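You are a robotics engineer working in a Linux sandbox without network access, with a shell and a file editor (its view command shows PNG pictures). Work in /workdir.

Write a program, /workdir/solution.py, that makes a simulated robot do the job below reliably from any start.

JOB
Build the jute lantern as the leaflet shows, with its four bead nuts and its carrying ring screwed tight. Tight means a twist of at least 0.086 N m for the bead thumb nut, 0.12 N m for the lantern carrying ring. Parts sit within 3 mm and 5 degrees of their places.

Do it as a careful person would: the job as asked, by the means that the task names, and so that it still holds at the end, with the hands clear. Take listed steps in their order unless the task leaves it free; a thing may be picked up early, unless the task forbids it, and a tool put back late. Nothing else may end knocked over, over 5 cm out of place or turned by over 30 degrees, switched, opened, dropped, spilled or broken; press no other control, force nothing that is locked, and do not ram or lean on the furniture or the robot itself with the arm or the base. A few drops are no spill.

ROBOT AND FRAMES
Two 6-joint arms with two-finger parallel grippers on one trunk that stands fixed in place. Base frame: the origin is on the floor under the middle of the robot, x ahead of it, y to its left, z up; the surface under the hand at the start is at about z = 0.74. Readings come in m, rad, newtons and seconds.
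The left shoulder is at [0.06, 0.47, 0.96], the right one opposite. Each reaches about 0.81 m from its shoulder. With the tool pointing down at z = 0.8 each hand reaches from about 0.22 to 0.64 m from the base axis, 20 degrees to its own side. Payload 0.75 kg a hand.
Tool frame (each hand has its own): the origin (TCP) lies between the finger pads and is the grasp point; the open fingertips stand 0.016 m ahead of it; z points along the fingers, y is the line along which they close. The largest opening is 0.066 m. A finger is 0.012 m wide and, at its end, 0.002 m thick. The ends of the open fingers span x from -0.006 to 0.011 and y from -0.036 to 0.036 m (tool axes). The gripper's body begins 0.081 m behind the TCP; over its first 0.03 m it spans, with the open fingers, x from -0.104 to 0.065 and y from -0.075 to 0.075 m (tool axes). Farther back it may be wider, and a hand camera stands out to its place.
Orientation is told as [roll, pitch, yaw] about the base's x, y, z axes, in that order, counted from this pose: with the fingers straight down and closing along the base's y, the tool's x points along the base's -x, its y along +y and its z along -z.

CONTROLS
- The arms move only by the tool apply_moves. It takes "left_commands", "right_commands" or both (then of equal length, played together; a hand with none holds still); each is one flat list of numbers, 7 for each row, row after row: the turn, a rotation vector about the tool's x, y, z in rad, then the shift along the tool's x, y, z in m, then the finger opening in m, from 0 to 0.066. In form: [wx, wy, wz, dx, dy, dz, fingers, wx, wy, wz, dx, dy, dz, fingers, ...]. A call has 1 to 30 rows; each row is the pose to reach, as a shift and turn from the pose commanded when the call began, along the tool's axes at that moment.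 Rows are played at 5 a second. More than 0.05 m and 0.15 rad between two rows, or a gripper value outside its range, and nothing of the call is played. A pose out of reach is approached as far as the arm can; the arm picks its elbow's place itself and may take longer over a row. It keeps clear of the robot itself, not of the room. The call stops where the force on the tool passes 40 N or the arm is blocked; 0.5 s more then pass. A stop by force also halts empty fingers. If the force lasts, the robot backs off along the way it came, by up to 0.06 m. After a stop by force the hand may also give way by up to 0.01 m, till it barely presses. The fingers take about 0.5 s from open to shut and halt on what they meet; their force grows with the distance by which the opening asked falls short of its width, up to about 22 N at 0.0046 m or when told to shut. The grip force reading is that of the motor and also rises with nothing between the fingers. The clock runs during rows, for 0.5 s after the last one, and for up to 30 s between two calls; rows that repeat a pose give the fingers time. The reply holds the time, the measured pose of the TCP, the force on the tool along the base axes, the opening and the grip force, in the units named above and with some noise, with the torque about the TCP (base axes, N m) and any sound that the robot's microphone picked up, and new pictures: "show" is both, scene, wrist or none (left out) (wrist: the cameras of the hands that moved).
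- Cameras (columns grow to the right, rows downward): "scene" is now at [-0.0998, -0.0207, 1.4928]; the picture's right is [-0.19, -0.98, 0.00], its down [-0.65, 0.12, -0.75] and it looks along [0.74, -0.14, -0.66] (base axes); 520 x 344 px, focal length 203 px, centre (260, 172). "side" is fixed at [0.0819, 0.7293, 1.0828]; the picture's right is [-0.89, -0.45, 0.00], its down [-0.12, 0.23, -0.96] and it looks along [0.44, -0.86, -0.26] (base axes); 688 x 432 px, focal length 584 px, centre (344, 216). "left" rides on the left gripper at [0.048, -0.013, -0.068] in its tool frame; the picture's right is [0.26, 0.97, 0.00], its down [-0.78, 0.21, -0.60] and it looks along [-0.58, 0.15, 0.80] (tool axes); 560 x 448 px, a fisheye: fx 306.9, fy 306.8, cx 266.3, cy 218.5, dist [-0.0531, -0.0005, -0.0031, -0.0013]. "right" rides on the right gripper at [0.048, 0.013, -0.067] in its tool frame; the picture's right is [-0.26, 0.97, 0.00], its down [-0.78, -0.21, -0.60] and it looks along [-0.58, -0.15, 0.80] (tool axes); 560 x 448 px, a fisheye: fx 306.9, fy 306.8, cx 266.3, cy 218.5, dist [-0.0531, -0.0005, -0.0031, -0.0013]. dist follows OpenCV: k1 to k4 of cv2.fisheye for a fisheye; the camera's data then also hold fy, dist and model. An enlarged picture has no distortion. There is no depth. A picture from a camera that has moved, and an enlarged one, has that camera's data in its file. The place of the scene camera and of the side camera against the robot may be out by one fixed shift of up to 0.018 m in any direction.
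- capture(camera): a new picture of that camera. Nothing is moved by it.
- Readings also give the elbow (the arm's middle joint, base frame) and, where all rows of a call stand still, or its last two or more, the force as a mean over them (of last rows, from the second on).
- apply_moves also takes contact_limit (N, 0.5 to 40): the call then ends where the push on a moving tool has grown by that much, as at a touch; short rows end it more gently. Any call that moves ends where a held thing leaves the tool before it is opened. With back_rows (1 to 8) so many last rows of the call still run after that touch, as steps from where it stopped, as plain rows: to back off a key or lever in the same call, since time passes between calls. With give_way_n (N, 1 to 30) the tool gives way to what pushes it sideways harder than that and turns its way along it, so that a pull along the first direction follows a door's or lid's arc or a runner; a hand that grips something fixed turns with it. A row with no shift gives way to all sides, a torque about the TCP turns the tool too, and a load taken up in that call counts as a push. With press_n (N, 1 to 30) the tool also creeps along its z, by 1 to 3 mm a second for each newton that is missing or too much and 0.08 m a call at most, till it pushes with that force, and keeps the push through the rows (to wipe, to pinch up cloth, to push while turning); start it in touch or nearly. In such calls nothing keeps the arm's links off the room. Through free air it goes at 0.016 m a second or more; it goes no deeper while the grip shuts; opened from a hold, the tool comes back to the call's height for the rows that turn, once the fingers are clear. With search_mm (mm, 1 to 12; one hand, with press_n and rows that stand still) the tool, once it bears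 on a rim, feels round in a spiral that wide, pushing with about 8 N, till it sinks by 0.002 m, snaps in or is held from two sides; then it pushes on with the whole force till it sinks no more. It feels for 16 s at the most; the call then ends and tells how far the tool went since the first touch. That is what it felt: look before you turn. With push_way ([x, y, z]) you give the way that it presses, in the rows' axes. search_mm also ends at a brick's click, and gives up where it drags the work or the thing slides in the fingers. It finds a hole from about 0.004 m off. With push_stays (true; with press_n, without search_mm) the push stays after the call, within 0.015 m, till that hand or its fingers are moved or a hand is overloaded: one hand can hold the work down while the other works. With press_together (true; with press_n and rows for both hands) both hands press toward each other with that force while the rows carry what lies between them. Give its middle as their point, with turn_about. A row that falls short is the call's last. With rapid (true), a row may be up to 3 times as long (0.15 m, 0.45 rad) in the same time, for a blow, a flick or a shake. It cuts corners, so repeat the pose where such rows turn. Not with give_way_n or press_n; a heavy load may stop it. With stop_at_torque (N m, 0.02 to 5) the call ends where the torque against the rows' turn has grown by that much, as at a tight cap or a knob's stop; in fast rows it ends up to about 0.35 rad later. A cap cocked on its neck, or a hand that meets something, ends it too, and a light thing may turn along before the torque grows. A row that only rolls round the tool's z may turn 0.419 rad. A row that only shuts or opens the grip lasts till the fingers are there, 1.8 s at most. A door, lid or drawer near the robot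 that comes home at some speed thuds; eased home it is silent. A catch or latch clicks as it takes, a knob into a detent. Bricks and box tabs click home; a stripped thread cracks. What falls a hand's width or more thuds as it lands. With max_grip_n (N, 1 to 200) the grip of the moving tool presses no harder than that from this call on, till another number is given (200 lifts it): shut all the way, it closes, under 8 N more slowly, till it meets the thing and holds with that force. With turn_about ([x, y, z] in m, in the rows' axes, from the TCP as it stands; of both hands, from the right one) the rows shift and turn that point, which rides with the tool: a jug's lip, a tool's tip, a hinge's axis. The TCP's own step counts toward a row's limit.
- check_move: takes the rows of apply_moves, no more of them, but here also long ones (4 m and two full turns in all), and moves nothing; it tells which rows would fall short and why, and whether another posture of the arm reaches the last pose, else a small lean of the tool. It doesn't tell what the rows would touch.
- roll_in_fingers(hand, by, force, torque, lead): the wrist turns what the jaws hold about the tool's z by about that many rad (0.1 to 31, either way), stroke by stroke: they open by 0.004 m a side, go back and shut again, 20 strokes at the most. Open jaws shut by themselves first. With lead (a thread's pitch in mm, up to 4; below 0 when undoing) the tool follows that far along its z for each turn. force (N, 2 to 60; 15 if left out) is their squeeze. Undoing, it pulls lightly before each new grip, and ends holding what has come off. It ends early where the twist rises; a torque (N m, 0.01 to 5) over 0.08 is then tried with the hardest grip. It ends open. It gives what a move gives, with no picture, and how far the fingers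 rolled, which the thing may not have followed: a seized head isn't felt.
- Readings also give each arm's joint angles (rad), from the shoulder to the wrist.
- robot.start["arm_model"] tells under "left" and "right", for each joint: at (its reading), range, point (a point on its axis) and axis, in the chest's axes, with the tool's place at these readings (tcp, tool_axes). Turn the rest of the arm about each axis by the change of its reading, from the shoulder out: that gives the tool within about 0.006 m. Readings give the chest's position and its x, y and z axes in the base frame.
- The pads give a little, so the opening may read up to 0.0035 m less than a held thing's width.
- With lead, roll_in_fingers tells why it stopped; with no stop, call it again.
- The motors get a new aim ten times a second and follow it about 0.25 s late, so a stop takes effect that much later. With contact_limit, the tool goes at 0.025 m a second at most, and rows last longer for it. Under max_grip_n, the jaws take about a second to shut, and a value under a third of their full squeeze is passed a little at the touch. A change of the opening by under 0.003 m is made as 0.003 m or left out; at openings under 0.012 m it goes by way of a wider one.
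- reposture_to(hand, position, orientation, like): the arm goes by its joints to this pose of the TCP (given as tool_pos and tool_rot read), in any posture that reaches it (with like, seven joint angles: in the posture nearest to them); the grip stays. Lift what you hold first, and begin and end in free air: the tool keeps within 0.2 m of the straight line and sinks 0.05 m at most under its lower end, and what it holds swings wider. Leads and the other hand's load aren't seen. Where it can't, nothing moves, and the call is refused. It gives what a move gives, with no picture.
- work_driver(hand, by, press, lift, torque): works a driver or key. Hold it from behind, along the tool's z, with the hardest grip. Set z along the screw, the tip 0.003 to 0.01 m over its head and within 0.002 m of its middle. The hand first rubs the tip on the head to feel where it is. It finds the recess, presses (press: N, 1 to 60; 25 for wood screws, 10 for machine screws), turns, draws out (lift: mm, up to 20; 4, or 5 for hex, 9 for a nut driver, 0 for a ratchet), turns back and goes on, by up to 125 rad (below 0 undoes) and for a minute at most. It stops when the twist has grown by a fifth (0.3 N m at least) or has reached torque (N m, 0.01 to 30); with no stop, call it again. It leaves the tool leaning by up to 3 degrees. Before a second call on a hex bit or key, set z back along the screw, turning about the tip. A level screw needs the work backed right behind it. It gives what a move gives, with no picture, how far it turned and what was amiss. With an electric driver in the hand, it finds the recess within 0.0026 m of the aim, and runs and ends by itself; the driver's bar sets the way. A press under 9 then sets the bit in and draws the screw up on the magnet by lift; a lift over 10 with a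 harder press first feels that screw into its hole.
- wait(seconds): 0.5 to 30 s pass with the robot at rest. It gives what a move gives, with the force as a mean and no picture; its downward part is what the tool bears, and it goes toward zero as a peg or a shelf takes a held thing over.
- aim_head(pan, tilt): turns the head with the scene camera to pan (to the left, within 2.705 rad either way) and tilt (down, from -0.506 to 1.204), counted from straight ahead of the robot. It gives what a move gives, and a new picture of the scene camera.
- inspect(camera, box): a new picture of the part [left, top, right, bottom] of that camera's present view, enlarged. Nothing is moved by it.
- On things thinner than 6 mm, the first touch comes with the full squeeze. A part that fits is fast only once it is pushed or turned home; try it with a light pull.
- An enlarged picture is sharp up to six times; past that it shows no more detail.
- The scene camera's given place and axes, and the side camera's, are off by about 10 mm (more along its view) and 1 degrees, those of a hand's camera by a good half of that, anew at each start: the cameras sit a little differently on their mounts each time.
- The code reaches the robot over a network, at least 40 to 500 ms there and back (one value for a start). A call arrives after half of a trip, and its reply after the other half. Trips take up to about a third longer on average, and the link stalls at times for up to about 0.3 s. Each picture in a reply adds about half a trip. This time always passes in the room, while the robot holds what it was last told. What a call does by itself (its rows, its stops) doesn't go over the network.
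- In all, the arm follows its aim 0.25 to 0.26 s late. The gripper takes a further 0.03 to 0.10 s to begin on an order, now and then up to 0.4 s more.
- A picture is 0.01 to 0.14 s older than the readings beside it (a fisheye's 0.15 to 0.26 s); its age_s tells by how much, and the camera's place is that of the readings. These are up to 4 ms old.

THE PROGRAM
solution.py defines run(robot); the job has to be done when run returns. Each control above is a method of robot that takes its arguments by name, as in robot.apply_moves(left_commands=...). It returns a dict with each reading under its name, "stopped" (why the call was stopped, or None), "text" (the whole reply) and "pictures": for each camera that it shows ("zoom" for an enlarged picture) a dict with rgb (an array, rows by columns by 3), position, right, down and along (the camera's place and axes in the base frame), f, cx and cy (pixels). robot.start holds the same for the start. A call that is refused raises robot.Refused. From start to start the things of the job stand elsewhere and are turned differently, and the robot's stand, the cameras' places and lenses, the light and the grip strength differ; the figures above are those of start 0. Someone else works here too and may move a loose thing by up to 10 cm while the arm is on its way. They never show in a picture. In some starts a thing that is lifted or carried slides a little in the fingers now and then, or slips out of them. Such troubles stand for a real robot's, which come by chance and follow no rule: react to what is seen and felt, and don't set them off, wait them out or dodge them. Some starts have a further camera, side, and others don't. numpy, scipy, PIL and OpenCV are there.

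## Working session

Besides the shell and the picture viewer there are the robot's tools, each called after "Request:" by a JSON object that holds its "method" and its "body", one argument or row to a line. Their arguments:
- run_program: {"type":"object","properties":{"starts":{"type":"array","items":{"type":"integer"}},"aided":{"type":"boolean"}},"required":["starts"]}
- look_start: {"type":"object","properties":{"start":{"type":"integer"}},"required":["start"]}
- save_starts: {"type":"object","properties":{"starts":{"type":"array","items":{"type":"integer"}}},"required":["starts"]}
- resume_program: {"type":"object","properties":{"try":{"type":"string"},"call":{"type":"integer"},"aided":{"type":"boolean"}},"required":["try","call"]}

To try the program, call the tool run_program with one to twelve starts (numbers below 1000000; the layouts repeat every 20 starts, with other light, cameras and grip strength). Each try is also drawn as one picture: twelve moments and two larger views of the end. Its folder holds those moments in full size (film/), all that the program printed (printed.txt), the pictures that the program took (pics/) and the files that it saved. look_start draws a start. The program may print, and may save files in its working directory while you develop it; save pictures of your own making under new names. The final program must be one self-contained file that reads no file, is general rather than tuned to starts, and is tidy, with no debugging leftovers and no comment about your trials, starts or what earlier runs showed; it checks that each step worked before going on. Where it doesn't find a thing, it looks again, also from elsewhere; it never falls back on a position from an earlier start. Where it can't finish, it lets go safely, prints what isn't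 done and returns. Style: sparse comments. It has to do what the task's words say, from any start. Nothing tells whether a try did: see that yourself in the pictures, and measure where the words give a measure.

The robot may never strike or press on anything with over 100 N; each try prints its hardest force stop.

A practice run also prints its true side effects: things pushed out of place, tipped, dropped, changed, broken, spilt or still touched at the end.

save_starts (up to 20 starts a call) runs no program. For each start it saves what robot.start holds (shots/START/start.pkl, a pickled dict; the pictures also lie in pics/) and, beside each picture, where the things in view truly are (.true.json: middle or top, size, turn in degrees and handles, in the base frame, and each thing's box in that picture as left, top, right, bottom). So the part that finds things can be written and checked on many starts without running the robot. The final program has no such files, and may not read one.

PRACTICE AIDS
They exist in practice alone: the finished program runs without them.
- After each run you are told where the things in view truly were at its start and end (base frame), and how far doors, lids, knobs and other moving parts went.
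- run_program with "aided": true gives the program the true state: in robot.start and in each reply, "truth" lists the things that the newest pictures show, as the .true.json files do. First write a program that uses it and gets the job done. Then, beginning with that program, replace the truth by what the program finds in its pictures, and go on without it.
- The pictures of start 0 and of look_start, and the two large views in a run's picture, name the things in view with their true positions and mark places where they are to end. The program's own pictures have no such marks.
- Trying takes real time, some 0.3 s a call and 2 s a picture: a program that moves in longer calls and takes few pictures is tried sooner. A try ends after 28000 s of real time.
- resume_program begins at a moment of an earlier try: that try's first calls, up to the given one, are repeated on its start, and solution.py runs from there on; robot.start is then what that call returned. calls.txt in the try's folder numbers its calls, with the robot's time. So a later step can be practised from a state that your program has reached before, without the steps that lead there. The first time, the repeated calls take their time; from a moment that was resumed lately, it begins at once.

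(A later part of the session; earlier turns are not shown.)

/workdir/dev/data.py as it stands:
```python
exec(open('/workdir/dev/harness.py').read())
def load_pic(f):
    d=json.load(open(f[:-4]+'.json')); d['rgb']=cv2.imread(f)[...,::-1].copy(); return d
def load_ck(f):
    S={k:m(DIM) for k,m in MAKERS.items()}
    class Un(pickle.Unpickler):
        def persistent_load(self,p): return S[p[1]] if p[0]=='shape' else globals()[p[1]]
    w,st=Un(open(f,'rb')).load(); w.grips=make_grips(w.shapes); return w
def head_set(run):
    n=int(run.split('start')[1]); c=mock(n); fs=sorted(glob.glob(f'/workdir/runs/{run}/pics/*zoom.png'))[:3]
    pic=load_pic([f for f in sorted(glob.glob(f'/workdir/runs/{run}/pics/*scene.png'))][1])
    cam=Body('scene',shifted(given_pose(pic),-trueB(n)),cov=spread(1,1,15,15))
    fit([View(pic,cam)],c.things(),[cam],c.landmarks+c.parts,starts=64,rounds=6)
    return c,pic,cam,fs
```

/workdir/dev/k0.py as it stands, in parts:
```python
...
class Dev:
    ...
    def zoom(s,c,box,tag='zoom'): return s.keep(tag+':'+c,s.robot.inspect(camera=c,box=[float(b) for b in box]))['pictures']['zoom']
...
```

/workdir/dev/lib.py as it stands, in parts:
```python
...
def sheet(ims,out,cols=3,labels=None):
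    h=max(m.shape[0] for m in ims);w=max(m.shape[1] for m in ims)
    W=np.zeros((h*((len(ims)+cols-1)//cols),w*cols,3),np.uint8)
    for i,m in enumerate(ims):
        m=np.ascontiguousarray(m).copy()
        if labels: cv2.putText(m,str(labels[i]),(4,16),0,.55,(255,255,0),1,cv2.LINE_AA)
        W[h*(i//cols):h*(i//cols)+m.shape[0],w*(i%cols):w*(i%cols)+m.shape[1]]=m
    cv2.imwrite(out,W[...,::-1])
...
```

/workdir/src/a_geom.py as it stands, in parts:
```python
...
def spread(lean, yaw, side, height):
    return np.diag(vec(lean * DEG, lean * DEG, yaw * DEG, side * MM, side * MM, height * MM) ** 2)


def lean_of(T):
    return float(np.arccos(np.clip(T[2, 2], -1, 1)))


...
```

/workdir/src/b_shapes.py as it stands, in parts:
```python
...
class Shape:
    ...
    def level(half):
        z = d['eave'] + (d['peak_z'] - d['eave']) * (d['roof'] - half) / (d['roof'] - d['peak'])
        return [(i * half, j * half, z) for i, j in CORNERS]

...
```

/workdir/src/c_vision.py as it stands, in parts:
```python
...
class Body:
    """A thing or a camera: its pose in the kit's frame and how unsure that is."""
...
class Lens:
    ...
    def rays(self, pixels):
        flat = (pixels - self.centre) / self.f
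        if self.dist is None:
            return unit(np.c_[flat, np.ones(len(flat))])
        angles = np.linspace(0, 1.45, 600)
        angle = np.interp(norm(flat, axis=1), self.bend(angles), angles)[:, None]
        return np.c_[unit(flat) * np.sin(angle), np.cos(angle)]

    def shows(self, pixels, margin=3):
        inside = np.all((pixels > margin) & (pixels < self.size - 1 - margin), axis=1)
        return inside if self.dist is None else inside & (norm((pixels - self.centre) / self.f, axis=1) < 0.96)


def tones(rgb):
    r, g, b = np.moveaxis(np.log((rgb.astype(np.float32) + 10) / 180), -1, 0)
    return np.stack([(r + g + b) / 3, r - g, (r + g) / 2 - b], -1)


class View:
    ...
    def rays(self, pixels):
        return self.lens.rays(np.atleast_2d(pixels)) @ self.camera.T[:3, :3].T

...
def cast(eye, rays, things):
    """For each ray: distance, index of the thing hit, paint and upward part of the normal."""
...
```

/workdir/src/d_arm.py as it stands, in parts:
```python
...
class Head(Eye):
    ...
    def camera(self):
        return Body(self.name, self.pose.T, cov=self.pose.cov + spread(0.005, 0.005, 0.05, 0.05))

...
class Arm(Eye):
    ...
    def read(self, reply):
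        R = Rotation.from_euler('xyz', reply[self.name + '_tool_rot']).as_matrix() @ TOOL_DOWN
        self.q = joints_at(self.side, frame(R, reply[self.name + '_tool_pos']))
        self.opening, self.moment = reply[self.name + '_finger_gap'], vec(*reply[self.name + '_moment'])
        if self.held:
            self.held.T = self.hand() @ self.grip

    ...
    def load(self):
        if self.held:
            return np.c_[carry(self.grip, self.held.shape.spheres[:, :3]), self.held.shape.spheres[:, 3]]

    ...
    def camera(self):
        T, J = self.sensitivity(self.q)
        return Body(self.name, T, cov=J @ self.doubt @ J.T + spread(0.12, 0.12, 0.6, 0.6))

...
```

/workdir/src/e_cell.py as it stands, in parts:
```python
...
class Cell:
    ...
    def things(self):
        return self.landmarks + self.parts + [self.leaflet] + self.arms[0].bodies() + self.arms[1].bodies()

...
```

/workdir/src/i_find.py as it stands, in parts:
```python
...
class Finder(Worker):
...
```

Request:
{"method": "run_program", "body": {
  "starts": [41,45,46,47,49,51,53,54,55,48]
}}

```text
start 41: the program ran to its end; ended at 129 s after 92 calls; force stops 0; side effects: none; picture: runs/015_start41/film.png
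truly, at the start (base frame, m): brass candle socket middle [0.478, 0.235, 0.758], turned -5.0 degrees; battery candle middle [0.479, -0.422, 0.777], turned 36.0 degrees; grooved lantern post middle [0.425, 0.155, 0.802], turned 90.0 degrees; grooved lantern post middle [0.425, 0.09, 0.802], turned -180.0 degrees; grooved lantern post middle [0.425, -0.18, 0.802], turned 90.0 degrees; grooved lantern post middle [0.425, -0.245, 0.802], turned -180.0 degrees; rosette panel middle [0.535, 0.29, 0.8], turned -90.0 degrees; rosette panel middle [0.635, -0.38, 0.8], turned -90.0 degrees; lattice panel middle [0.535, -0.38, 0.8], turned -90.0 degrees; lattice panel middle [0.635, 0.29, 0.8], turned -90.0 degrees; lantern top plate middle [0.59, 0.145, 0.761], turned -90.0 degrees; lantern roof middle [0.579, -0.22, 0.787], turned -72.0 degrees; bead thumb nut middle [0.356, 0.261, 0.752], turned 158.0 degrees; bead thumb nut middle [0.368, -0.042, 0.756], turned -43.0 degrees; bead thumb nut middle [0.38, 0.18, 0.756], turned 96.0 degrees; bead thumb nut middle [0.347, -0.162, 0.75], turned -97.0 degrees
truly, at the end (base frame, m): brass candle socket middle [0.478, 0.235, 0.758], turned -5.0 degrees; battery candle middle [0.479, -0.422, 0.777], turned 36.0 degrees; grooved lantern post middle [0.425, 0.155, 0.802], turned 90.0 degrees; grooved lantern post middle [0.425, 0.09, 0.802], turned -180.0 degrees; grooved lantern post middle [0.425, -0.18, 0.802], turned 90.0 degrees; grooved lantern post middle [0.425, -0.245, 0.802], turned -180.0 degrees; rosette panel middle [0.535, 0.29, 0.8], turned -90.0 degrees; rosette panel middle [0.635, -0.38, 0.8], turned -90.0 degrees; lattice panel middle [0.535, -0.38, 0.8], turned -90.0 degrees; lattice panel middle [0.635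, 0.29, 0.8], turned -90.0 degrees; lantern top plate middle [0.59, 0.145, 0.761], turned -90.0 degrees; lantern roof middle [0.533, -0.252, 0.787], turned -74.0 degrees; bead thumb nut middle [0.356, 0.261, 0.752], turned 158.0 degrees; bead thumb nut middle [0.368, -0.042, 0.756], turned -43.0 degrees; bead thumb nut middle [0.38, 0.18, 0.756], turned 96.0 degrees; bead thumb nut middle [0.347, -0.162, 0.75], turned -97.0 degrees
calls 92 robot s 129.1 cpu 7

start 45: the program ran to its end; ended at 149 s after 84 calls; force stops 0; side effects: none; picture: runs/015_start45/film.png
truly, at the start (base frame, m): brass candle socket middle [0.413, 0.119, 0.758], turned 77.0 degrees; battery candle middle [0.543, -0.468, 0.777], turned 28.0 degrees; grooved lantern post middle [0.375, 0.055, 0.802], turned 90.0 degrees; grooved lantern post middle [0.375, -0.01, 0.802], turned -180.0 degrees; grooved lantern post middle [0.375, -0.28, 0.802], turned 90.0 degrees; grooved lantern post middle [0.375, -0.345, 0.802], turned -180.0 degrees; rosette panel middle [0.485, 0.19, 0.8], turned -90.0 degrees; rosette panel middle [0.585, -0.48, 0.8], turned -90.0 degrees; lattice panel middle [0.485, -0.48, 0.8], turned -90.0 degrees; lattice panel middle [0.585, 0.19, 0.8], turned -90.0 degrees; lantern top plate middle [0.54, 0.045, 0.761], turned -90.0 degrees; lantern roof middle [0.517, -0.345, 0.787], turned 178.0 degrees; bead thumb nut middle [0.297, -0.189, 0.75], turned 93.0 degrees; bead thumb nut middle [0.336, 0.062, 0.756], turned -29.0 degrees; bead thumb nut middle [0.316, -0.349, 0.756], turned 149.0 degrees; bead thumb nut middle [0.417, -0.29, 0.756], turned 39.0 degrees
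truly, at the end (base frame, m): brass candle socket middle [0.413, 0.119, 0.758], turned 77.0 degrees; battery candle middle [0.543, -0.468, 0.777], turned 28.0 degrees; grooved lantern post middle [0.375, 0.055, 0.802], turned 90.0 degrees; grooved lantern post middle [0.375, -0.01, 0.802], turned -180.0 degrees; grooved lantern post middle [0.375, -0.28, 0.802], turned 90.0 degrees; grooved lantern post middle [0.375, -0.345, 0.802], turned -180.0 degrees; rosette panel middle [0.485, 0.19, 0.8], turned -90.0 degrees; rosette panel middle [0.585, -0.48, 0.8], turned -90.0 degrees; lattice panel middle [0.485, -0.48, 0.8], turned -90.0 degrees; lattice panel middle [0.585, 0.19, 0.8], turned -90.0 degrees; lantern top plate middle [0.54, 0.045, 0.761], turned -90.0 degrees; lantern roof middle [0.517, -0.345, 0.787], turned 178.0 degrees; bead thumb nut middle [0.297, -0.189, 0.75], turned 93.0 degrees; bead thumb nut middle [0.336, 0.062, 0.756], turned -29.0 degrees; bead thumb nut middle [0.316, -0.349, 0.756], turned 149.0 degrees; bead thumb nut middle [0.417, -0.29, 0.756], turned 39.0 degrees
calls 84 robot s 148.4 cpu 6

start 46: the program ran to its end; ended at 152 s after 88 calls; force stops 0; side effects: none; picture: runs/015_start46/film.png
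truly, at the start (base frame, m): brass candle socket middle [0.406, 0.264, 0.758], turned 32.0 degrees; battery candle middle [0.626, -0.409, 0.777], turned 117.0 degrees; grooved lantern post middle [0.375, 0.105, 0.802], turned 90.0 degrees; grooved lantern post middle [0.375, 0.04, 0.802], turned 180.0 degrees; grooved lantern post middle [0.375, -0.23, 0.802], turned 90.0 degrees; grooved lantern post middle [0.375, -0.295, 0.802], turned 180.0 degrees; rosette panel middle [0.485, 0.24, 0.8], turned -90.0 degrees; rosette panel middle [0.585, -0.43, 0.8], turned -90.0 degrees; lattice panel middle [0.485, -0.43, 0.8], turned -90.0 degrees; lattice panel middle [0.585, 0.24, 0.8], turned -90.0 degrees; lantern top plate middle [0.54, 0.095, 0.761], turned -90.0 degrees; lantern roof middle [0.54, -0.285, 0.787], turned -90.0 degrees; bead thumb nut middle [0.423, 0.127, 0.756], turned -133.0 degrees; bead thumb nut middle [0.334, -0.296, 0.756], turned 72.0 degrees; bead thumb nut middle [0.297, -0.063, 0.75], turned 100.0 degrees; bead thumb nut middle [0.33, -0.21, 0.756], turned -51.0 degrees
truly, at the end (base frame, m): brass candle socket middle [0.406, 0.264, 0.758], turned 32.0 degrees; battery candle middle [0.626, -0.409, 0.777], turned 117.0 degrees; grooved lantern post middle [0.375, 0.105, 0.802], turned 90.0 degrees; grooved lantern post middle [0.375, 0.04, 0.802], turned 180.0 degrees; grooved lantern post middle [0.375, -0.23, 0.802], turned 90.0 degrees; grooved lantern post middle [0.375, -0.295, 0.802], turned 180.0 degrees; rosette panel middle [0.485, 0.24, 0.8], turned -90.0 degrees; rosette panel middle [0.585, -0.43, 0.8], turned -90.0 degrees; lattice panel middle [0.485, -0.43, 0.8], turned -90.0 degrees; lattice panel middle [0.585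, 0.24, 0.8], turned -90.0 degrees; lantern top plate middle [0.54, 0.095, 0.761], turned -90.0 degrees; lantern roof middle [0.54, -0.285, 0.787], turned -90.0 degrees; bead thumb nut middle [0.423, 0.127, 0.756], turned -133.0 degrees; bead thumb nut middle [0.334, -0.296, 0.756], turned 72.0 degrees; bead thumb nut middle [0.297, -0.063, 0.75], turned 100.0 degrees; bead thumb nut middle [0.33, -0.21, 0.756], turned -51.0 degrees
calls 88 robot s 151.4 cpu 6

start 47: the program ran to its end; ended at 127 s after 84 calls; force stops 0; side effects: none; picture: runs/015_start47/film.png
truly, at the start (base frame, m): brass candle socket middle [0.532, 0.187, 0.758], turned 162.0 degrees; battery candle middle [0.654, -0.466, 0.773], turned -81.0 degrees; grooved lantern post middle [0.375, 0.005, 0.802], turned 90.0 degrees; grooved lantern post middle [0.375, -0.06, 0.802], turned 180.0 degrees; grooved lantern post middle [0.375, -0.33, 0.802], turned 90.0 degrees; grooved lantern post middle [0.375, -0.395, 0.802], turned 180.0 degrees; rosette panel middle [0.485, 0.14, 0.8], turned -90.0 degrees; rosette panel middle [0.585, -0.53, 0.8], turned -90.0 degrees; lattice panel middle [0.485, -0.53, 0.8], turned -90.0 degrees; lattice panel middle [0.585, 0.14, 0.8], turned -90.0 degrees; lantern top plate middle [0.54, -0.005, 0.761], turned -90.0 degrees; lantern roof middle [0.54, -0.385, 0.787], turned -90.0 degrees; bead thumb nut middle [0.453, -0.291, 0.756], turned 126.0 degrees; bead thumb nut middle [0.445, -0.336, 0.756], turned -44.0 degrees; bead thumb nut middle [0.317, -0.257, 0.756], turned 58.0 degrees; bead thumb nut middle [0.336, 0.034, 0.756], turned 64.0 degrees
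truly, at the end (base frame, m): brass candle socket middle [0.532, 0.187, 0.758], turned 162.0 degrees; battery candle middle [0.654, -0.466, 0.773], turned -81.0 degrees; grooved lantern post middle [0.375, 0.005, 0.802], turned 90.0 degrees; grooved lantern post middle [0.375, -0.06, 0.802], turned 180.0 degrees; grooved lantern post middle [0.375, -0.33, 0.802], turned 90.0 degrees; grooved lantern post middle [0.375, -0.395, 0.802], turned 180.0 degrees; rosette panel middle [0.485, 0.14, 0.8], turned -90.0 degrees; rosette panel middle [0.585, -0.53, 0.8], turned -90.0 degrees; lattice panel middle [0.485, -0.53, 0.8], turned -90.0 degrees; lattice panel middle [0.585, 0.14, 0.8], turned -90.0 degrees; lantern top plate middle [0.54, -0.005, 0.761], turned -90.0 degrees; lantern roof middle [0.54, -0.385, 0.787], turned -90.0 degrees; bead thumb nut middle [0.453, -0.291, 0.756], turned 126.0 degrees; bead thumb nut middle [0.445, -0.336, 0.756], turned -44.0 degrees; bead thumb nut middle [0.317, -0.257, 0.756], turned 58.0 degrees; bead thumb nut middle [0.336, 0.034, 0.756], turned 64.0 degrees
calls 84 robot s 127.2 cpu 6

start 49: the program ran to its end; ended at 128 s after 85 calls; force stops 0; side effects: none; picture: runs/015_start49/film.png
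truly, at the start (base frame, m): brass candle socket middle [0.411, 0.254, 0.756], turned 133.0 degrees; battery candle middle [0.375, -0.405, 0.777], turned 113.0 degrees; grooved lantern post middle [0.375, 0.055, 0.802], turned 90.0 degrees; grooved lantern post middle [0.375, -0.01, 0.802], turned -180.0 degrees; grooved lantern post middle [0.375, -0.28, 0.802], turned 90.0 degrees; grooved lantern post middle [0.375, -0.345, 0.802], turned -180.0 degrees; rosette panel middle [0.485, 0.19, 0.8], turned -90.0 degrees; rosette panel middle [0.585, -0.48, 0.8], turned -90.0 degrees; lattice panel middle [0.485, -0.48, 0.8], turned -90.0 degrees; lattice panel middle [0.585, 0.19, 0.8], turned -90.0 degrees; lantern top plate middle [0.54, 0.045, 0.761], turned -90.0 degrees; lantern roof middle [0.527, -0.324, 0.787], turned 89.0 degrees; bead thumb nut middle [0.297, 0.056, 0.75], turned 90.0 degrees; bead thumb nut middle [0.328, -0.103, 0.756], turned 16.0 degrees; bead thumb nut middle [0.319, -0.383, 0.756], turned -94.0 degrees; bead thumb nut middle [0.321, -0.482, 0.756], turned 24.0 degrees
truly, at the end (base frame, m): brass candle socket middle [0.411, 0.254, 0.756], turned 133.0 degrees; battery candle middle [0.375, -0.405, 0.777], turned 113.0 degrees; grooved lantern post middle [0.375, 0.055, 0.802], turned 90.0 degrees; grooved lantern post middle [0.375, -0.01, 0.802], turned -180.0 degrees; grooved lantern post middle [0.375, -0.28, 0.802], turned 90.0 degrees; grooved lantern post middle [0.375, -0.345, 0.802], turned -180.0 degrees; rosette panel middle [0.485, 0.19, 0.8], turned -90.0 degrees; rosette panel middle [0.585, -0.48, 0.8], turned -90.0 degrees; lattice panel middle [0.485, -0.48, 0.8], turned -90.0 degrees; lattice panel middle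 [0.585, 0.19, 0.8], turned -90.0 degrees; lantern top plate middle [0.54, 0.045, 0.761], turned -90.0 degrees; lantern roof middle [0.527, -0.324, 0.787], turned 89.0 degrees; bead thumb nut middle [0.297, 0.056, 0.75], turned 90.0 degrees; bead thumb nut middle [0.328, -0.103, 0.756], turned 16.0 degrees; bead thumb nut middle [0.319, -0.383, 0.756], turned -94.0 degrees; bead thumb nut middle [0.321, -0.482, 0.756], turned 24.0 degrees
calls 85 robot s 127.5 cpu 6

start 51: the program ran to its end; ended at 128 s after 84 calls; force stops 0; side effects: none; picture: runs/015_start51/film.png
truly, at the start (base frame, m): brass candle socket middle [0.367, 0.172, 0.758], turned 49.0 degrees; battery candle middle [0.432, -0.607, 0.768], turned 13.0 degrees; grooved lantern post middle [0.325, 0.005, 0.802], turned 90.0 degrees; grooved lantern post middle [0.325, -0.06, 0.802], turned -180.0 degrees; grooved lantern post middle [0.325, -0.33, 0.802], turned 90.0 degrees; grooved lantern post middle [0.325, -0.395, 0.802], turned -180.0 degrees; rosette panel middle [0.435, 0.14, 0.8], turned -90.0 degrees; rosette panel middle [0.535, -0.53, 0.8], turned -90.0 degrees; lattice panel middle [0.435, -0.53, 0.8], turned -90.0 degrees; lattice panel middle [0.535, 0.14, 0.8], turned -90.0 degrees; lantern top plate middle [0.49, -0.005, 0.761], turned -90.0 degrees; lantern roof middle [0.454, -0.382, 0.787], turned 27.0 degrees; bead thumb nut middle [0.275, 0.008, 0.756], turned -115.0 degrees; bead thumb nut middle [0.269, -0.139, 0.756], turned -109.0 degrees; bead thumb nut middle [0.311, -0.284, 0.756], turned -127.0 degrees; bead thumb nut middle [0.301, -0.185, 0.756], turned -100.0 degrees
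truly, at the end (base frame, m): brass candle socket middle [0.367, 0.172, 0.758], turned 49.0 degrees; battery candle middle [0.432, -0.607, 0.768], turned 13.0 degrees; grooved lantern post middle [0.325, 0.005, 0.802], turned 90.0 degrees; grooved lantern post middle [0.325, -0.06, 0.802], turned -180.0 degrees; grooved lantern post middle [0.325, -0.33, 0.802], turned 90.0 degrees; grooved lantern post middle [0.325, -0.395, 0.802], turned -180.0 degrees; rosette panel middle [0.435, 0.14, 0.8], turned -90.0 degrees; rosette panel middle [0.535, -0.53, 0.8], turned -90.0 degrees; lattice panel middle [0.435, -0.53, 0.8], turned -90.0 degrees; lattice panel middle [0.535, 0.14, 0.8], turned -90.0 degrees; lantern top plate middle [0.49, -0.005, 0.761], turned -90.0 degrees; lantern roof middle [0.454, -0.382, 0.787], turned 27.0 degrees; bead thumb nut middle [0.275, 0.008, 0.756], turned -115.0 degrees; bead thumb nut middle [0.269, -0.139, 0.756], turned -109.0 degrees; bead thumb nut middle [0.311, -0.284, 0.756], turned -127.0 degrees; bead thumb nut middle [0.301, -0.185, 0.756], turned -100.0 degrees
calls 84 robot s 128.3 cpu 6

start 53: the program ran to its end; ended at 119 s after 85 calls; force stops 0; side effects: none; picture: runs/015_start53/film.png
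truly, at the start (base frame, m): brass candle socket middle [0.399, 0.243, 0.758], turned 4.0 degrees; battery candle middle [0.347, -0.555, 0.768], turned 26.0 degrees; grooved lantern post middle [0.375, 0.055, 0.802], turned 90.0 degrees; grooved lantern post middle [0.375, -0.01, 0.802], turned 180.0 degrees; grooved lantern post middle [0.375, -0.28, 0.802], turned 90.0 degrees; grooved lantern post middle [0.375, -0.345, 0.802], turned 180.0 degrees; rosette panel middle [0.485, 0.19, 0.8], turned -90.0 degrees; rosette panel middle [0.585, -0.48, 0.8], turned -90.0 degrees; lattice panel middle [0.485, -0.48, 0.8], turned -90.0 degrees; lattice panel middle [0.585, 0.19, 0.8], turned -90.0 degrees; lantern top plate middle [0.54, 0.045, 0.761], turned -90.0 degrees; lantern roof middle [0.54, -0.335, 0.787], turned -90.0 degrees; bead thumb nut middle [0.296, -0.199, 0.75], turned -96.0 degrees; bead thumb nut middle [0.317, 0.103, 0.756], turned -44.0 degrees; bead thumb nut middle [0.434, -0.31, 0.756], turned 57.0 degrees; bead thumb nut middle [0.34, -0.117, 0.756], turned -88.0 degrees
truly, at the end (base frame, m): brass candle socket middle [0.399, 0.243, 0.758], turned 4.0 degrees; battery candle middle [0.347, -0.555, 0.768], turned 26.0 degrees; grooved lantern post middle [0.375, 0.055, 0.802], turned 90.0 degrees; grooved lantern post middle [0.375, -0.01, 0.802], turned 180.0 degrees; grooved lantern post middle [0.375, -0.28, 0.802], turned 90.0 degrees; grooved lantern post middle [0.375, -0.345, 0.802], turned 180.0 degrees; rosette panel middle [0.485, 0.19, 0.8], turned -90.0 degrees; rosette panel middle [0.585, -0.48, 0.8], turned -90.0 degrees; lattice panel middle [0.485, -0.48, 0.8], turned -90.0 degrees; lattice panel middle [0.585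, 0.19, 0.8], turned -90.0 degrees; lantern top plate middle [0.54, 0.045, 0.761], turned -90.0 degrees; lantern roof middle [0.54, -0.335, 0.787], turned -90.0 degrees; bead thumb nut middle [0.296, -0.199, 0.75], turned -96.0 degrees; bead thumb nut middle [0.317, 0.103, 0.756], turned -44.0 degrees; bead thumb nut middle [0.434, -0.31, 0.756], turned 57.0 degrees; bead thumb nut middle [0.34, -0.117, 0.756], turned -88.0 degrees
calls 85 robot s 119.1 cpu 5

start 54: the program ran to its end; ended at 113 s after 84 calls; force stops 0; side effects: none; picture: runs/015_start54/film.png
truly, at the start (base frame, m): brass candle socket middle [0.633, 0.218, 0.758], turned -167.0 degrees; battery candle middle [0.406, -0.354, 0.777], turned -108.0 degrees; grooved lantern post middle [0.375, 0.105, 0.802], turned 90.0 degrees; grooved lantern post middle [0.375, 0.04, 0.802], turned -180.0 degrees; grooved lantern post middle [0.375, -0.23, 0.802], turned 90.0 degrees; grooved lantern post middle [0.375, -0.295, 0.802], turned -180.0 degrees; rosette panel middle [0.485, 0.24, 0.8], turned -90.0 degrees; rosette panel middle [0.585, -0.43, 0.8], turned -90.0 degrees; lattice panel middle [0.485, -0.43, 0.8], turned -90.0 degrees; lattice panel middle [0.585, 0.24, 0.8], turned -90.0 degrees; lantern top plate middle [0.54, 0.095, 0.761], turned -90.0 degrees; lantern roof middle [0.548, -0.27, 0.787], turned -80.0 degrees; bead thumb nut middle [0.324, -0.031, 0.756], turned 28.0 degrees; bead thumb nut middle [0.306, -0.38, 0.752], turned 60.0 degrees; bead thumb nut middle [0.325, -0.289, 0.756], turned -138.0 degrees; bead thumb nut middle [0.3, 0.094, 0.75], turned 87.0 degrees
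truly, at the end (base frame, m): brass candle socket middle [0.633, 0.218, 0.758], turned -167.0 degrees; battery candle middle [0.406, -0.354, 0.777], turned -108.0 degrees; grooved lantern post middle [0.375, 0.105, 0.802], turned 90.0 degrees; grooved lantern post middle [0.375, 0.04, 0.802], turned -180.0 degrees; grooved lantern post middle [0.375, -0.23, 0.802], turned 90.0 degrees; grooved lantern post middle [0.375, -0.295, 0.802], turned -180.0 degrees; rosette panel middle [0.485, 0.24, 0.8], turned -90.0 degrees; rosette panel middle [0.585, -0.43, 0.8], turned -90.0 degrees; lattice panel middle [0.485, -0.43, 0.8], turned -90.0 degrees; lattice panel middle [0.585, 0.24, 0.8], turned -90.0 degrees; lantern top plate middle [0.54, 0.095, 0.761], turned -90.0 degrees; lantern roof middle [0.548, -0.27, 0.787], turned -80.0 degrees; bead thumb nut middle [0.324, -0.031, 0.756], turned 28.0 degrees; bead thumb nut middle [0.306, -0.38, 0.752], turned 60.0 degrees; bead thumb nut middle [0.325, -0.289, 0.756], turned -138.0 degrees; bead thumb nut middle [0.3, 0.094, 0.75], turned 87.0 degrees
calls 84 robot s 113.4 cpu 6

start 55: the program ran to its end; ended at 124 s after 84 calls; force stops 0; side effects: none; picture: runs/015_start55/film.png
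truly, at the start (base frame, m): brass candle socket middle [0.426, 0.233, 0.758], turned 72.0 degrees; battery candle middle [0.688, -0.343, 0.759], turned 85.0 degrees; grooved lantern post middle [0.375, 0.155, 0.802], turned 90.0 degrees; grooved lantern post middle [0.375, 0.09, 0.802], turned -180.0 degrees; grooved lantern post middle [0.375, -0.18, 0.802], turned 90.0 degrees; grooved lantern post middle [0.375, -0.245, 0.802], turned -180.0 degrees; rosette panel middle [0.485, 0.29, 0.8], turned -90.0 degrees; rosette panel middle [0.585, -0.38, 0.8], turned -90.0 degrees; lattice panel middle [0.485, -0.38, 0.8], turned -90.0 degrees; lattice panel middle [0.585, 0.29, 0.8], turned -90.0 degrees; lantern top plate middle [0.54, 0.145, 0.761], turned -90.0 degrees; lantern roof middle [0.528, -0.211, 0.787], turned -15.0 degrees; bead thumb nut middle [0.319, -0.101, 0.756], turned -73.0 degrees; bead thumb nut middle [0.334, 0.138, 0.756], turned -166.0 degrees; bead thumb nut middle [0.306, -0.172, 0.752], turned -63.0 degrees; bead thumb nut middle [0.33, 0.021, 0.756], turned 30.0 degrees
truly, at the end (base frame, m): brass candle socket middle [0.426, 0.233, 0.758], turned 72.0 degrees; battery candle middle [0.688, -0.343, 0.759], turned 85.0 degrees; grooved lantern post middle [0.375, 0.155, 0.802], turned 90.0 degrees; grooved lantern post middle [0.375, 0.09, 0.802], turned -180.0 degrees; grooved lantern post middle [0.375, -0.18, 0.802], turned 90.0 degrees; grooved lantern post middle [0.375, -0.245, 0.802], turned -180.0 degrees; rosette panel middle [0.485, 0.29, 0.8], turned -90.0 degrees; rosette panel middle [0.585, -0.38, 0.8], turned -90.0 degrees; lattice panel middle [0.485, -0.38, 0.8], turned -90.0 degrees; lattice panel middle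 [0.585, 0.29, 0.8], turned -90.0 degrees; lantern top plate middle [0.54, 0.145, 0.761], turned -90.0 degrees; lantern roof middle [0.528, -0.211, 0.787], turned -15.0 degrees; bead thumb nut middle [0.319, -0.101, 0.756], turned -73.0 degrees; bead thumb nut middle [0.334, 0.138, 0.756], turned -166.0 degrees; bead thumb nut middle [0.306, -0.172, 0.752], turned -63.0 degrees; bead thumb nut middle [0.33, 0.021, 0.756], turned 30.0 degrees
calls 84 robot s 124.3 cpu 6

start 48: the program ran to its end; ended at 141 s after 84 calls; force stops 0; side effects: none; picture: runs/015_start48/film.png
truly, at the start (base frame, m): brass candle socket middle [0.43, 0.163, 0.758], turned 139.0 degrees; battery candle middle [0.681, -0.378, 0.777], turned -42.0 degrees; grooved lantern post middle [0.425, 0.105, 0.802], turned 90.0 degrees; grooved lantern post middle [0.425, 0.04, 0.802], turned -180.0 degrees; grooved lantern post middle [0.425, -0.23, 0.802], turned 90.0 degrees; grooved lantern post middle [0.425, -0.295, 0.802], turned -180.0 degrees; rosette panel middle [0.535, 0.24, 0.8], turned -90.0 degrees; rosette panel middle [0.635, -0.43, 0.8], turned -90.0 degrees; lattice panel middle [0.535, -0.43, 0.8], turned -90.0 degrees; lattice panel middle [0.635, 0.24, 0.8], turned -90.0 degrees; lantern top plate middle [0.59, 0.095, 0.761], turned -90.0 degrees; lantern roof middle [0.58, -0.242, 0.787], turned -176.0 degrees; bead thumb nut middle [0.355, -0.161, 0.752], turned -115.0 degrees; bead thumb nut middle [0.376, 0.032, 0.756], turned 67.0 degrees; bead thumb nut middle [0.425, -0.182, 0.756], turned 46.0 degrees; bead thumb nut middle [0.377, -0.444, 0.756], turned -105.0 degrees
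truly, at the end (base frame, m): brass candle socket middle [0.43, 0.163, 0.758], turned 139.0 degrees; battery candle middle [0.681, -0.378, 0.777], turned -42.0 degrees; grooved lantern post middle [0.425, 0.105, 0.802], turned 90.0 degrees; grooved lantern post middle [0.425, 0.04, 0.802], turned -180.0 degrees; grooved lantern post middle [0.425, -0.23, 0.802], turned 90.0 degrees; grooved lantern post middle [0.425, -0.295, 0.802], turned -180.0 degrees; rosette panel middle [0.535, 0.24, 0.8], turned -90.0 degrees; rosette panel middle [0.635, -0.43, 0.8], turned -90.0 degrees; lattice panel middle [0.535, -0.43, 0.8], turned -90.0 degrees; lattice panel middle [0.635, 0.24, 0.8], turned -90.0 degrees; lantern top plate middle [0.59, 0.095, 0.761], turned -90.0 degrees; lantern roof middle [0.58, -0.242, 0.787], turned -176.0 degrees; bead thumb nut middle [0.355, -0.161, 0.752], turned -115.0 degrees; bead thumb nut middle [0.376, 0.032, 0.756], turned 67.0 degrees; bead thumb nut middle [0.425, -0.182, 0.756], turned 46.0 degrees; bead thumb nut middle [0.377, -0.444, 0.756], turned -105.0 degrees
calls 84 robot s 140.5 cpu 6
```

```bash
cd /workdir
cat >> dev/data.py <<'EOF'
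SET=[41,45,46,47,48,49,51,53,54,55]
def load_views(n):
    out=[]
    for tag,rgb,l,T,q,o in pickle.load(open(f'/workdir/runs/015_start{n}/views.pkl','rb')):
        v=View.__new__(View); v.lens=Lens.__new__(Lens); vars(v.lens).update(l); v.rgb=rgb; v.levels={}
        v.camera=Body(tag,T,cov=spread(.01,.01,.1,.1)); v.tag,v.q,v.o=tag,q,o; out.append(v)
    w=load_ck(glob.glob(f'/workdir/runs/015_start{n}/ck_0*')[0])
    return w,out
def pose_arms(w,v):
    for a,q,o in zip(w.arms,v.q,v.o): a.q,a.opening=q,o
EOF
cat > dev/t_show.py <<'EOF'
exec(open('/workdir/dev/data.py').read())
w,V=load_views(int(sys.argv[1])); print([v.tag for v in V])
sheet([v.rgb for v in V if v.tag in('head','half')],'/tmp/a.jpg',3)
sheet([cv2.resize(v.rgb,None,fx=.6,fy=.6,interpolation=cv2.INTER_AREA) for v in V if v.tag in('right',)],'/tmp/b.jpg',4)
EOF
python3 dev/t_show.py 51; grep -h -E "footing|no view" runs/015_*/log.txt | cut -c1-90
```

```text
['head', 'head', 'head', 'head', 'head', 'head', 'half', 'half', 'right', 'right', 'right', 'right', 'right', 'right', 'right', 'right', 'left', 'left', 'left', 'left', 'left', 'left', 'left', 'left']
[7 6s] footing [ -1.27  -0.13  -0.79  15.83 -44.09  12.65]
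[7 7s] footing [-0.35 -0.66  0.79  9.76 -9.92 18.73]
[7 7s] footing [ -0.78   0.29  -0.03 -19.21 -10.12  13.17]
[7 6s] footing [  0.01  -0.3   -0.55   3.3  -10.91   3.58]
[7 7s] footing [ 0.82 -0.47 -0.83 21.74 23.41  0.96]
[7 6s] footing [-0.24 -0.95  0.52 26.1  -2.37 -4.17]
[7 7s] footing [  0.73   0.7    1.59 -20.75  33.87   5.88]
[7 6s] footing [  0.14   0.83  -0.01 -33.9    5.98  13.28]
[7 6s] footing [ 0.63  0.66  0.61  0.22 22.76 12.65]
[7 6s] footing [ -0.36  -0.29   0.72  27.98  -7.03 -11.9 ]
```

View /tmp/a.jpg

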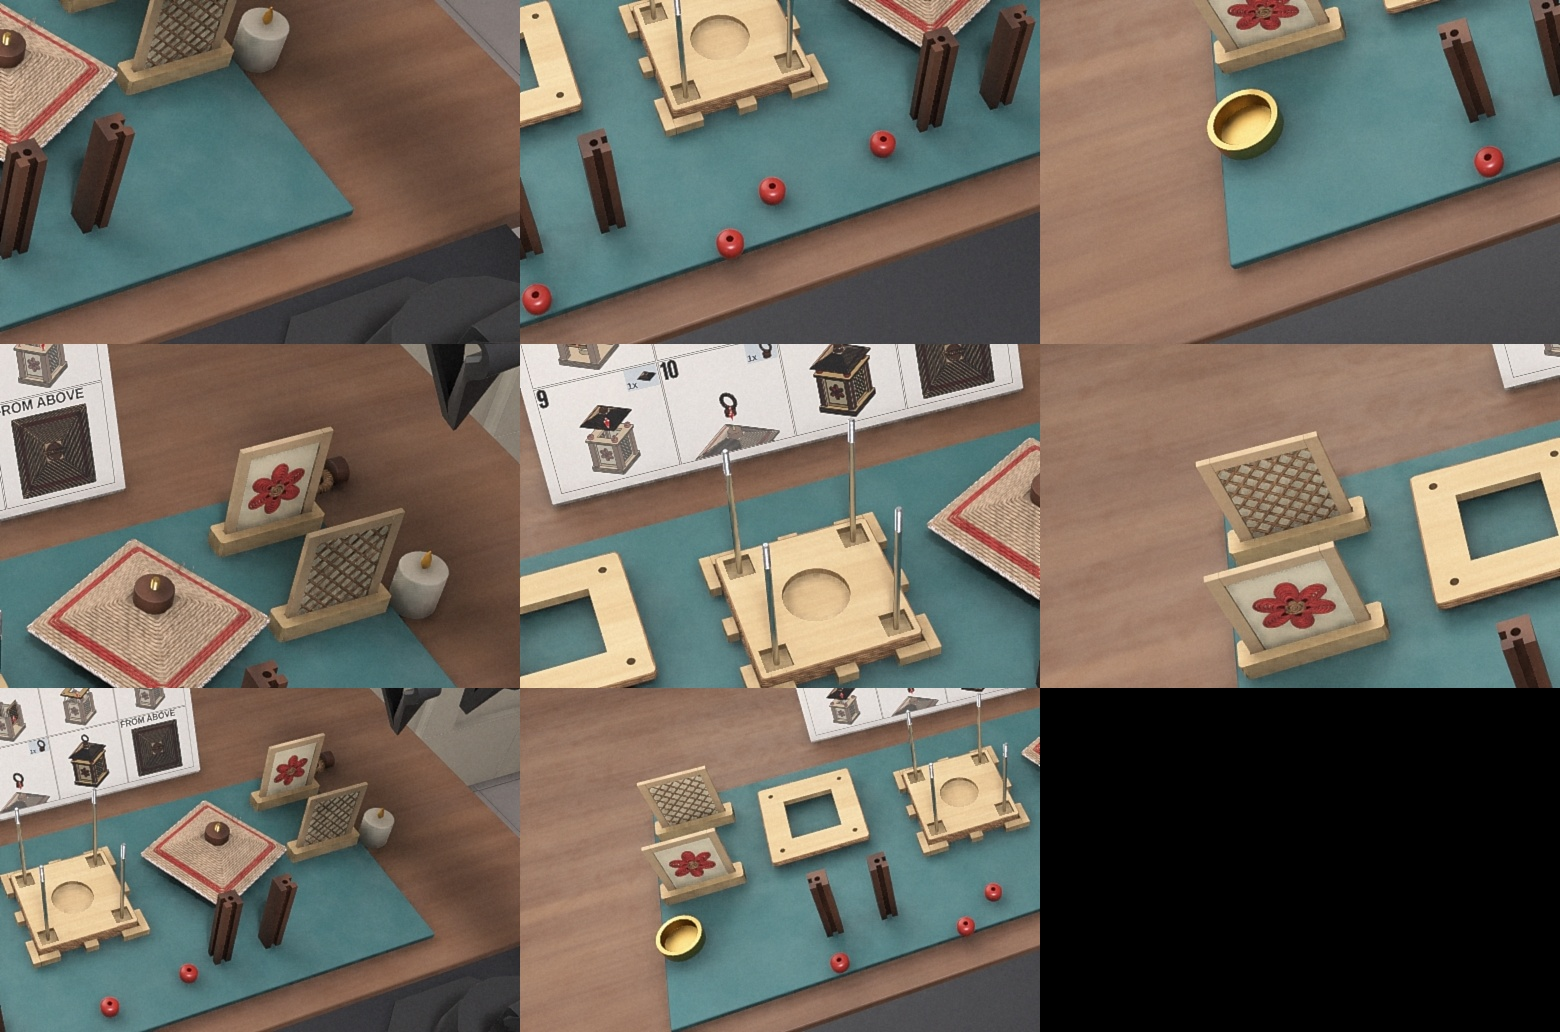

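View /tmp/b.jpg

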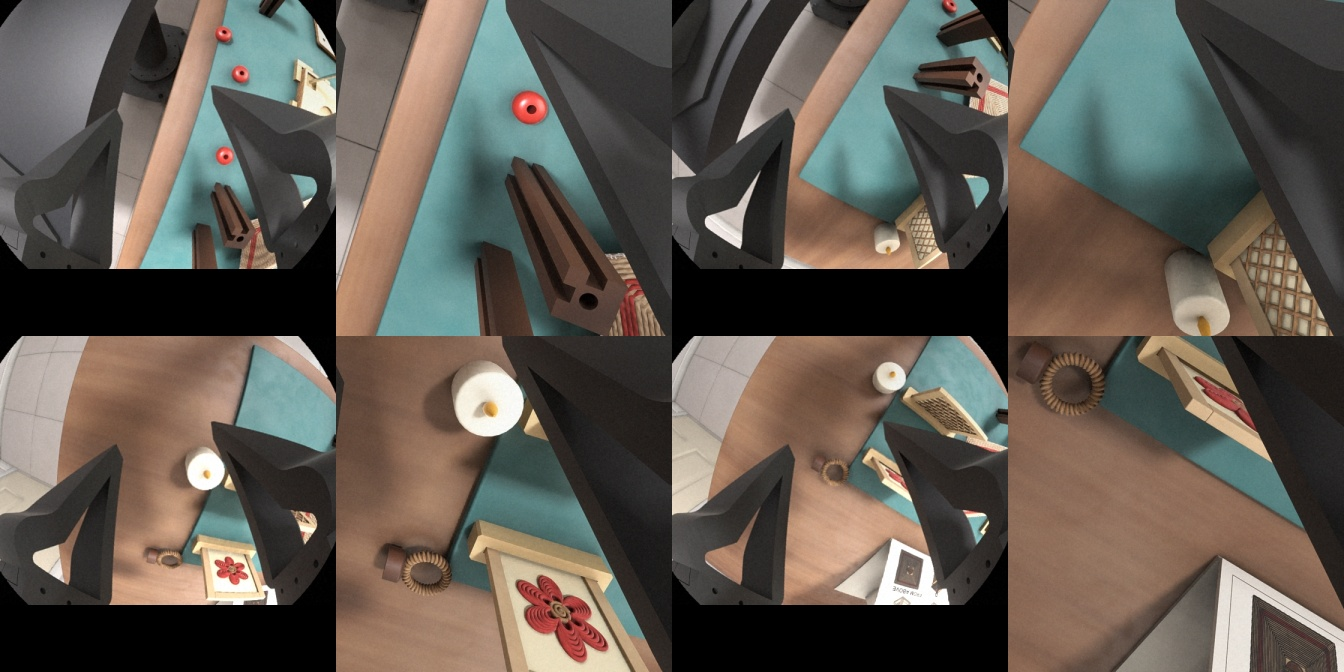

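```bash
cd /workdir && cat > dev/t_tone.py <<'EOF'
exec(open('/workdir/dev/data.py').read())
S={}
names=list(COLOURS)
for n in SET:
    w,V=load_views(n)
    for v in V:
        if v.tag=='head' or (v.tag!='half' and v.lens.dist is None): continue
        pose_arms(w,v); W=w.things()
        parts=[p for p in w.parts if lean_of(p.T)<.1 and not (n==41 and p.name=='roof' and v.tag!='half')]
        y,x=np.mgrid[1:v.rgb.shape[0]:2,1:v.rgb.shape[1]:2]; px=np.c_[x.ravel(),y.ravel()]
        d,o,p,r=cast(v.camera.p,v.rays(px),W); t=tones(v.level(1))[y,x].reshape(-1,3)
        key=(o*20+p).reshape(x.shape).astype(np.float32); ok=((cv2.erode(key,np.ones((3,3)))==cv2.dilate(key,np.ones((3,3)))).ravel())&v.lens.shows(px)
        mat=np.median(t[ok&(p==PAINT['mat'])],0)
        for k,b in enumerate(W):
            if b in parts or b is w.bench or b.name in('right','left'):
              for pa in np.unique(p[ok&(o==k)]):
                m=ok&(o==k)&(p==pa)
                if m.sum()>12: S.setdefault((b.name if b.name not in('right','left') else 'arm',names[pa],v.tag=='half'),[]).append(np.r_[np.percentile(t[m],[15,50,85],axis=0).T.ravel(),mat])
for k in sorted(S):
    a=np.array(S[k]); f=lambda i:f'{np.percentile(a[:,3*i],8):5.2f} {np.median(a[:,3*i+1]):5.2f} {np.percentile(a[:,3*i+2],92):5.2f}'
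    print(f'{k[0]:7}{k[1]:8}{"head" if k[2] else "hand"} {len(a):4}',' | '.join(f(i) for i in range(3)),' sd raw',a[:,[1,4,7]].std(0),'rel',(a[:,[1,4,7]]-a[:,9:]).std(0))
EOF
python3 dev/t_tone.py
```

```text
arm    robot   hand  174 -1.64 -1.20  0.16 | -0.04  0.06  0.17 | -0.04  0.06  0.21  sd raw [0.27 0.03 0.04] rel [0.25 0.02 0.03]
arm    robot   head   16 -1.86 -1.20 -0.30 | -0.01  0.05  0.16 | -0.03  0.05  0.16  sd raw [0.41 0.06 0.08] rel [0.42 0.06 0.08]
bench  mat     hand   80 -0.84 -0.20  0.07 | -0.36 -0.28 -0.19 | -0.21 -0.13 -0.06  sd raw [0.19 0.03 0.03] rel [0. 0. 0.]
bench  mat     head   20 -0.66 -0.41 -0.23 | -0.38 -0.32 -0.27 | -0.21 -0.16 -0.12  sd raw [0.07 0.02 0.02] rel [0. 0. 0.]
bench  table   hand   80 -0.68 -0.22  0.11 |  0.16  0.25  0.31 |  0.20  0.30  0.38  sd raw [0.16 0.03 0.03] rel [0.16 0.03 0.03]
bench  table   head   20 -0.86 -0.47 -0.21 |  0.21  0.26  0.31 |  0.24  0.31  0.38  sd raw [0.17 0.03 0.04] rel [0.12 0.04 0.04]
bench  wood    hand   76 -0.84 -0.20  0.29 |  0.02  0.17  0.24 |  0.21  0.36  0.46  sd raw [0.26 0.05 0.06] rel [0.27 0.04 0.05]
bench  wood    head   20 -0.67 -0.39  0.08 |  0.12  0.16  0.19 |  0.30  0.36  0.41  sd raw [0.09 0.01 0.02] rel [0.04 0.01 0.01]
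candle brass   hand    1 -0.19 -0.08  0.00 |  0.21  0.26  0.29 |  0.57  0.73  0.80  sd raw [0. 0. 0.] rel [0. 0. 0.]
candle wax     hand   13 -0.63 -0.06  0.39 | -0.12 -0.00  0.13 | -0.01  0.06  0.22  sd raw [0.28 0.06 0.07] rel [0.21 0.04 0.06]
candle wax     head    8 -0.69 -0.08  0.35 | -0.01  0.03  0.07 |  0.04  0.09  0.14  sd raw [0.13 0.02 0.03] rel [0.13 0.02 0.02]
nut    red     hand   25 -1.23 -0.41 -0.00 |  0.51  0.86  1.05 |  0.30  0.51  0.62  sd raw [0.23 0.07 0.04] rel [0.2  0.07 0.04]
nut    red     head   34 -1.03 -0.68 -0.26 |  0.68  0.98  1.09 |  0.36  0.56  0.67  sd raw [0.08 0.03 0.03] rel [0.06 0.03 0.03]
panel  paper   hand   68 -1.12 -0.41  0.27 |  0.04  0.17  0.87 |  0.15  0.29  0.51  sd raw [0.28 0.17 0.07] rel [0.25 0.16 0.06]
panel  paper   head   40 -0.94 -0.32  0.07 |  0.05  0.14  0.85 |  0.16  0.23  0.51  sd raw [0.16 0.02 0.04] rel [0.14 0.02 0.03]
panel  wood    hand   71 -0.63 -0.14  0.33 |  0.01  0.18  0.26 |  0.16  0.32  0.43  sd raw [0.24 0.04 0.05] rel [0.23 0.04 0.04]
panel  wood    head   40 -0.42 -0.25 -0.01 |  0.13  0.17  0.19 |  0.26  0.32  0.35  sd raw [0.09 0.02 0.02] rel [0.05 0.02 0.01]
plate  burnt   hand    8 -1.28 -0.96 -0.59 |  0.25  0.30  0.33 |  0.38  0.45  0.51  sd raw [0.19 0.02 0.03] rel [0.12 0.01 0.01]
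plate  burnt   head    1 -0.75 -0.62 -0.56 |  0.24  0.24  0.28 |  0.38  0.39  0.44  sd raw [0. 0. 0.] rel [0. 0. 0.]
plate  wood    hand   21  0.02  0.28  0.39 | -0.02  0.02  0.16 |  0.00  0.20  0.32  sd raw [0.11 0.06 0.1 ] rel [0.12 0.06 0.1 ]
plate  wood    head   10  0.07  0.14  0.24 |  0.09  0.12  0.15 |  0.26  0.30  0.34  sd raw [0.05 0.02 0.02] rel [0.01 0.01 0.01]
post   hollow  hand   38 -2.50 -2.04 -1.56 |  0.08  0.29  0.42 |  0.10  0.30  0.42  sd raw [0.23 0.06 0.06] rel [0.21 0.05 0.05]
post   walnut  hand   51 -1.53 -1.17 -0.38 |  0.09  0.25  0.38 |  0.09  0.26  0.38  sd raw [0.2  0.05 0.05] rel [0.2  0.05 0.05]
post   walnut  head   40 -1.37 -1.11 -0.35 |  0.17  0.30  0.37 |  0.17  0.31  0.41  sd raw [0.08 0.03 0.04] rel [0.07 0.03 0.03]
roof   jute    hand   23 -0.46 -0.03  0.26 |  0.03  0.14  0.21 |  0.09  0.22  0.32  sd raw [0.23 0.04 0.05] rel [0.22 0.03 0.04]
roof   jute    head   12 -0.28 -0.14  0.01 |  0.13  0.16  0.19 |  0.19  0.25  0.29  sd raw [0.05 0.01 0.02] rel [0.03 0.01 0.01]
roof   red     hand    9 -1.07 -0.56 -0.15 |  0.50  0.74  0.89 |  0.32  0.47  0.54  sd raw [0.31 0.1  0.06] rel [0.26 0.07 0.03]
roof   red     head   10 -0.75 -0.61 -0.43 |  0.66  0.78  0.88 |  0.40  0.47  0.52  sd raw [0.06 0.03 0.02] rel [0.02 0.02 0.01]
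roof   walnut  head   10 -1.34 -0.87 -0.62 |  0.25  0.31  0.38 |  0.22  0.32  0.43  sd raw [0.07 0.02 0.03] rel [0.05 0.02 0.02]
socket brass   hand    6 -0.18  0.10  0.38 |  0.00  0.12  0.24 |  0.00  0.51  0.68  sd raw [0.18 0.09 0.25] rel [0.11 0.09 0.26]
socket steel   hand   16 -1.42 -0.41  0.32 | -0.18  0.24  0.51 |  0.18  0.67  1.25  sd raw [0.53 0.15 0.21] rel [0.38 0.15 0.21]
socket steel   head    9 -1.41 -0.77  0.12 | -0.12  0.22  0.47 |  0.44  0.67  1.29  sd raw [0.29 0.08 0.11] rel [0.26 0.08 0.11]
```

```bash
cd /workdir && cat > /tmp/t.py <<'EOF'
exec(open('/workdir/dev/data.py').read())
for n in range(0,20,2):
    st=pickle.load(open(f'/workdir/shots/{n}/start.pkl','rb')); o=[]
    for c in('scene','right'):
        t=tones(st['pictures'][c]['rgb']); m=(t[...,1]<-.15)&(t[...,2]<-.03); o.append(np.median(t[m],0))
    print(n,*o)
for f in ['011_start20','011_start36','010_start31','008_start30']:
    t=tones(cv2.imread(sorted(glob.glob(f'/workdir/runs/{f}/pics/*zoom.png'))[1])[...,::-1]); m=(t[...,1]<-.15)&(t[...,2]<-.03); print(f,np.median(t[m],0))
EOF
python3 /tmp/t.py
```

```text
0 [-0.35 -0.3  -0.14] [ 0.01 -0.32 -0.16]
2 [-0.44 -0.28 -0.14] [-0.17 -0.28 -0.14]
4 [-0.29 -0.31 -0.18] [-0.28 -0.3  -0.14]
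6 [-0.02 -0.3  -0.19] [-0.32 -0.28 -0.11]
8 [-0.41 -0.3  -0.16] [-0.14 -0.28 -0.12]
10 [-0.42 -0.27 -0.14] [-0.24 -0.27 -0.13]
12 [-0.41 -0.32 -0.17] [-0.16 -0.34 -0.17]
14 [-0.37 -0.3  -0.18] [-0.2  -0.27 -0.14]
16 [-0.4  -0.29 -0.15] [-0.08 -0.29 -0.14]
18 [-0.34 -0.29 -0.16] [-0.25 -0.3  -0.18]
011_start20 [-0.35 -0.34 -0.2 ]
011_start36 [-0.32 -0.3  -0.17]
010_start31 [-0.44 -0.34 -0.2 ]
008_start30 [-0.26 -0.31 -0.17]
```

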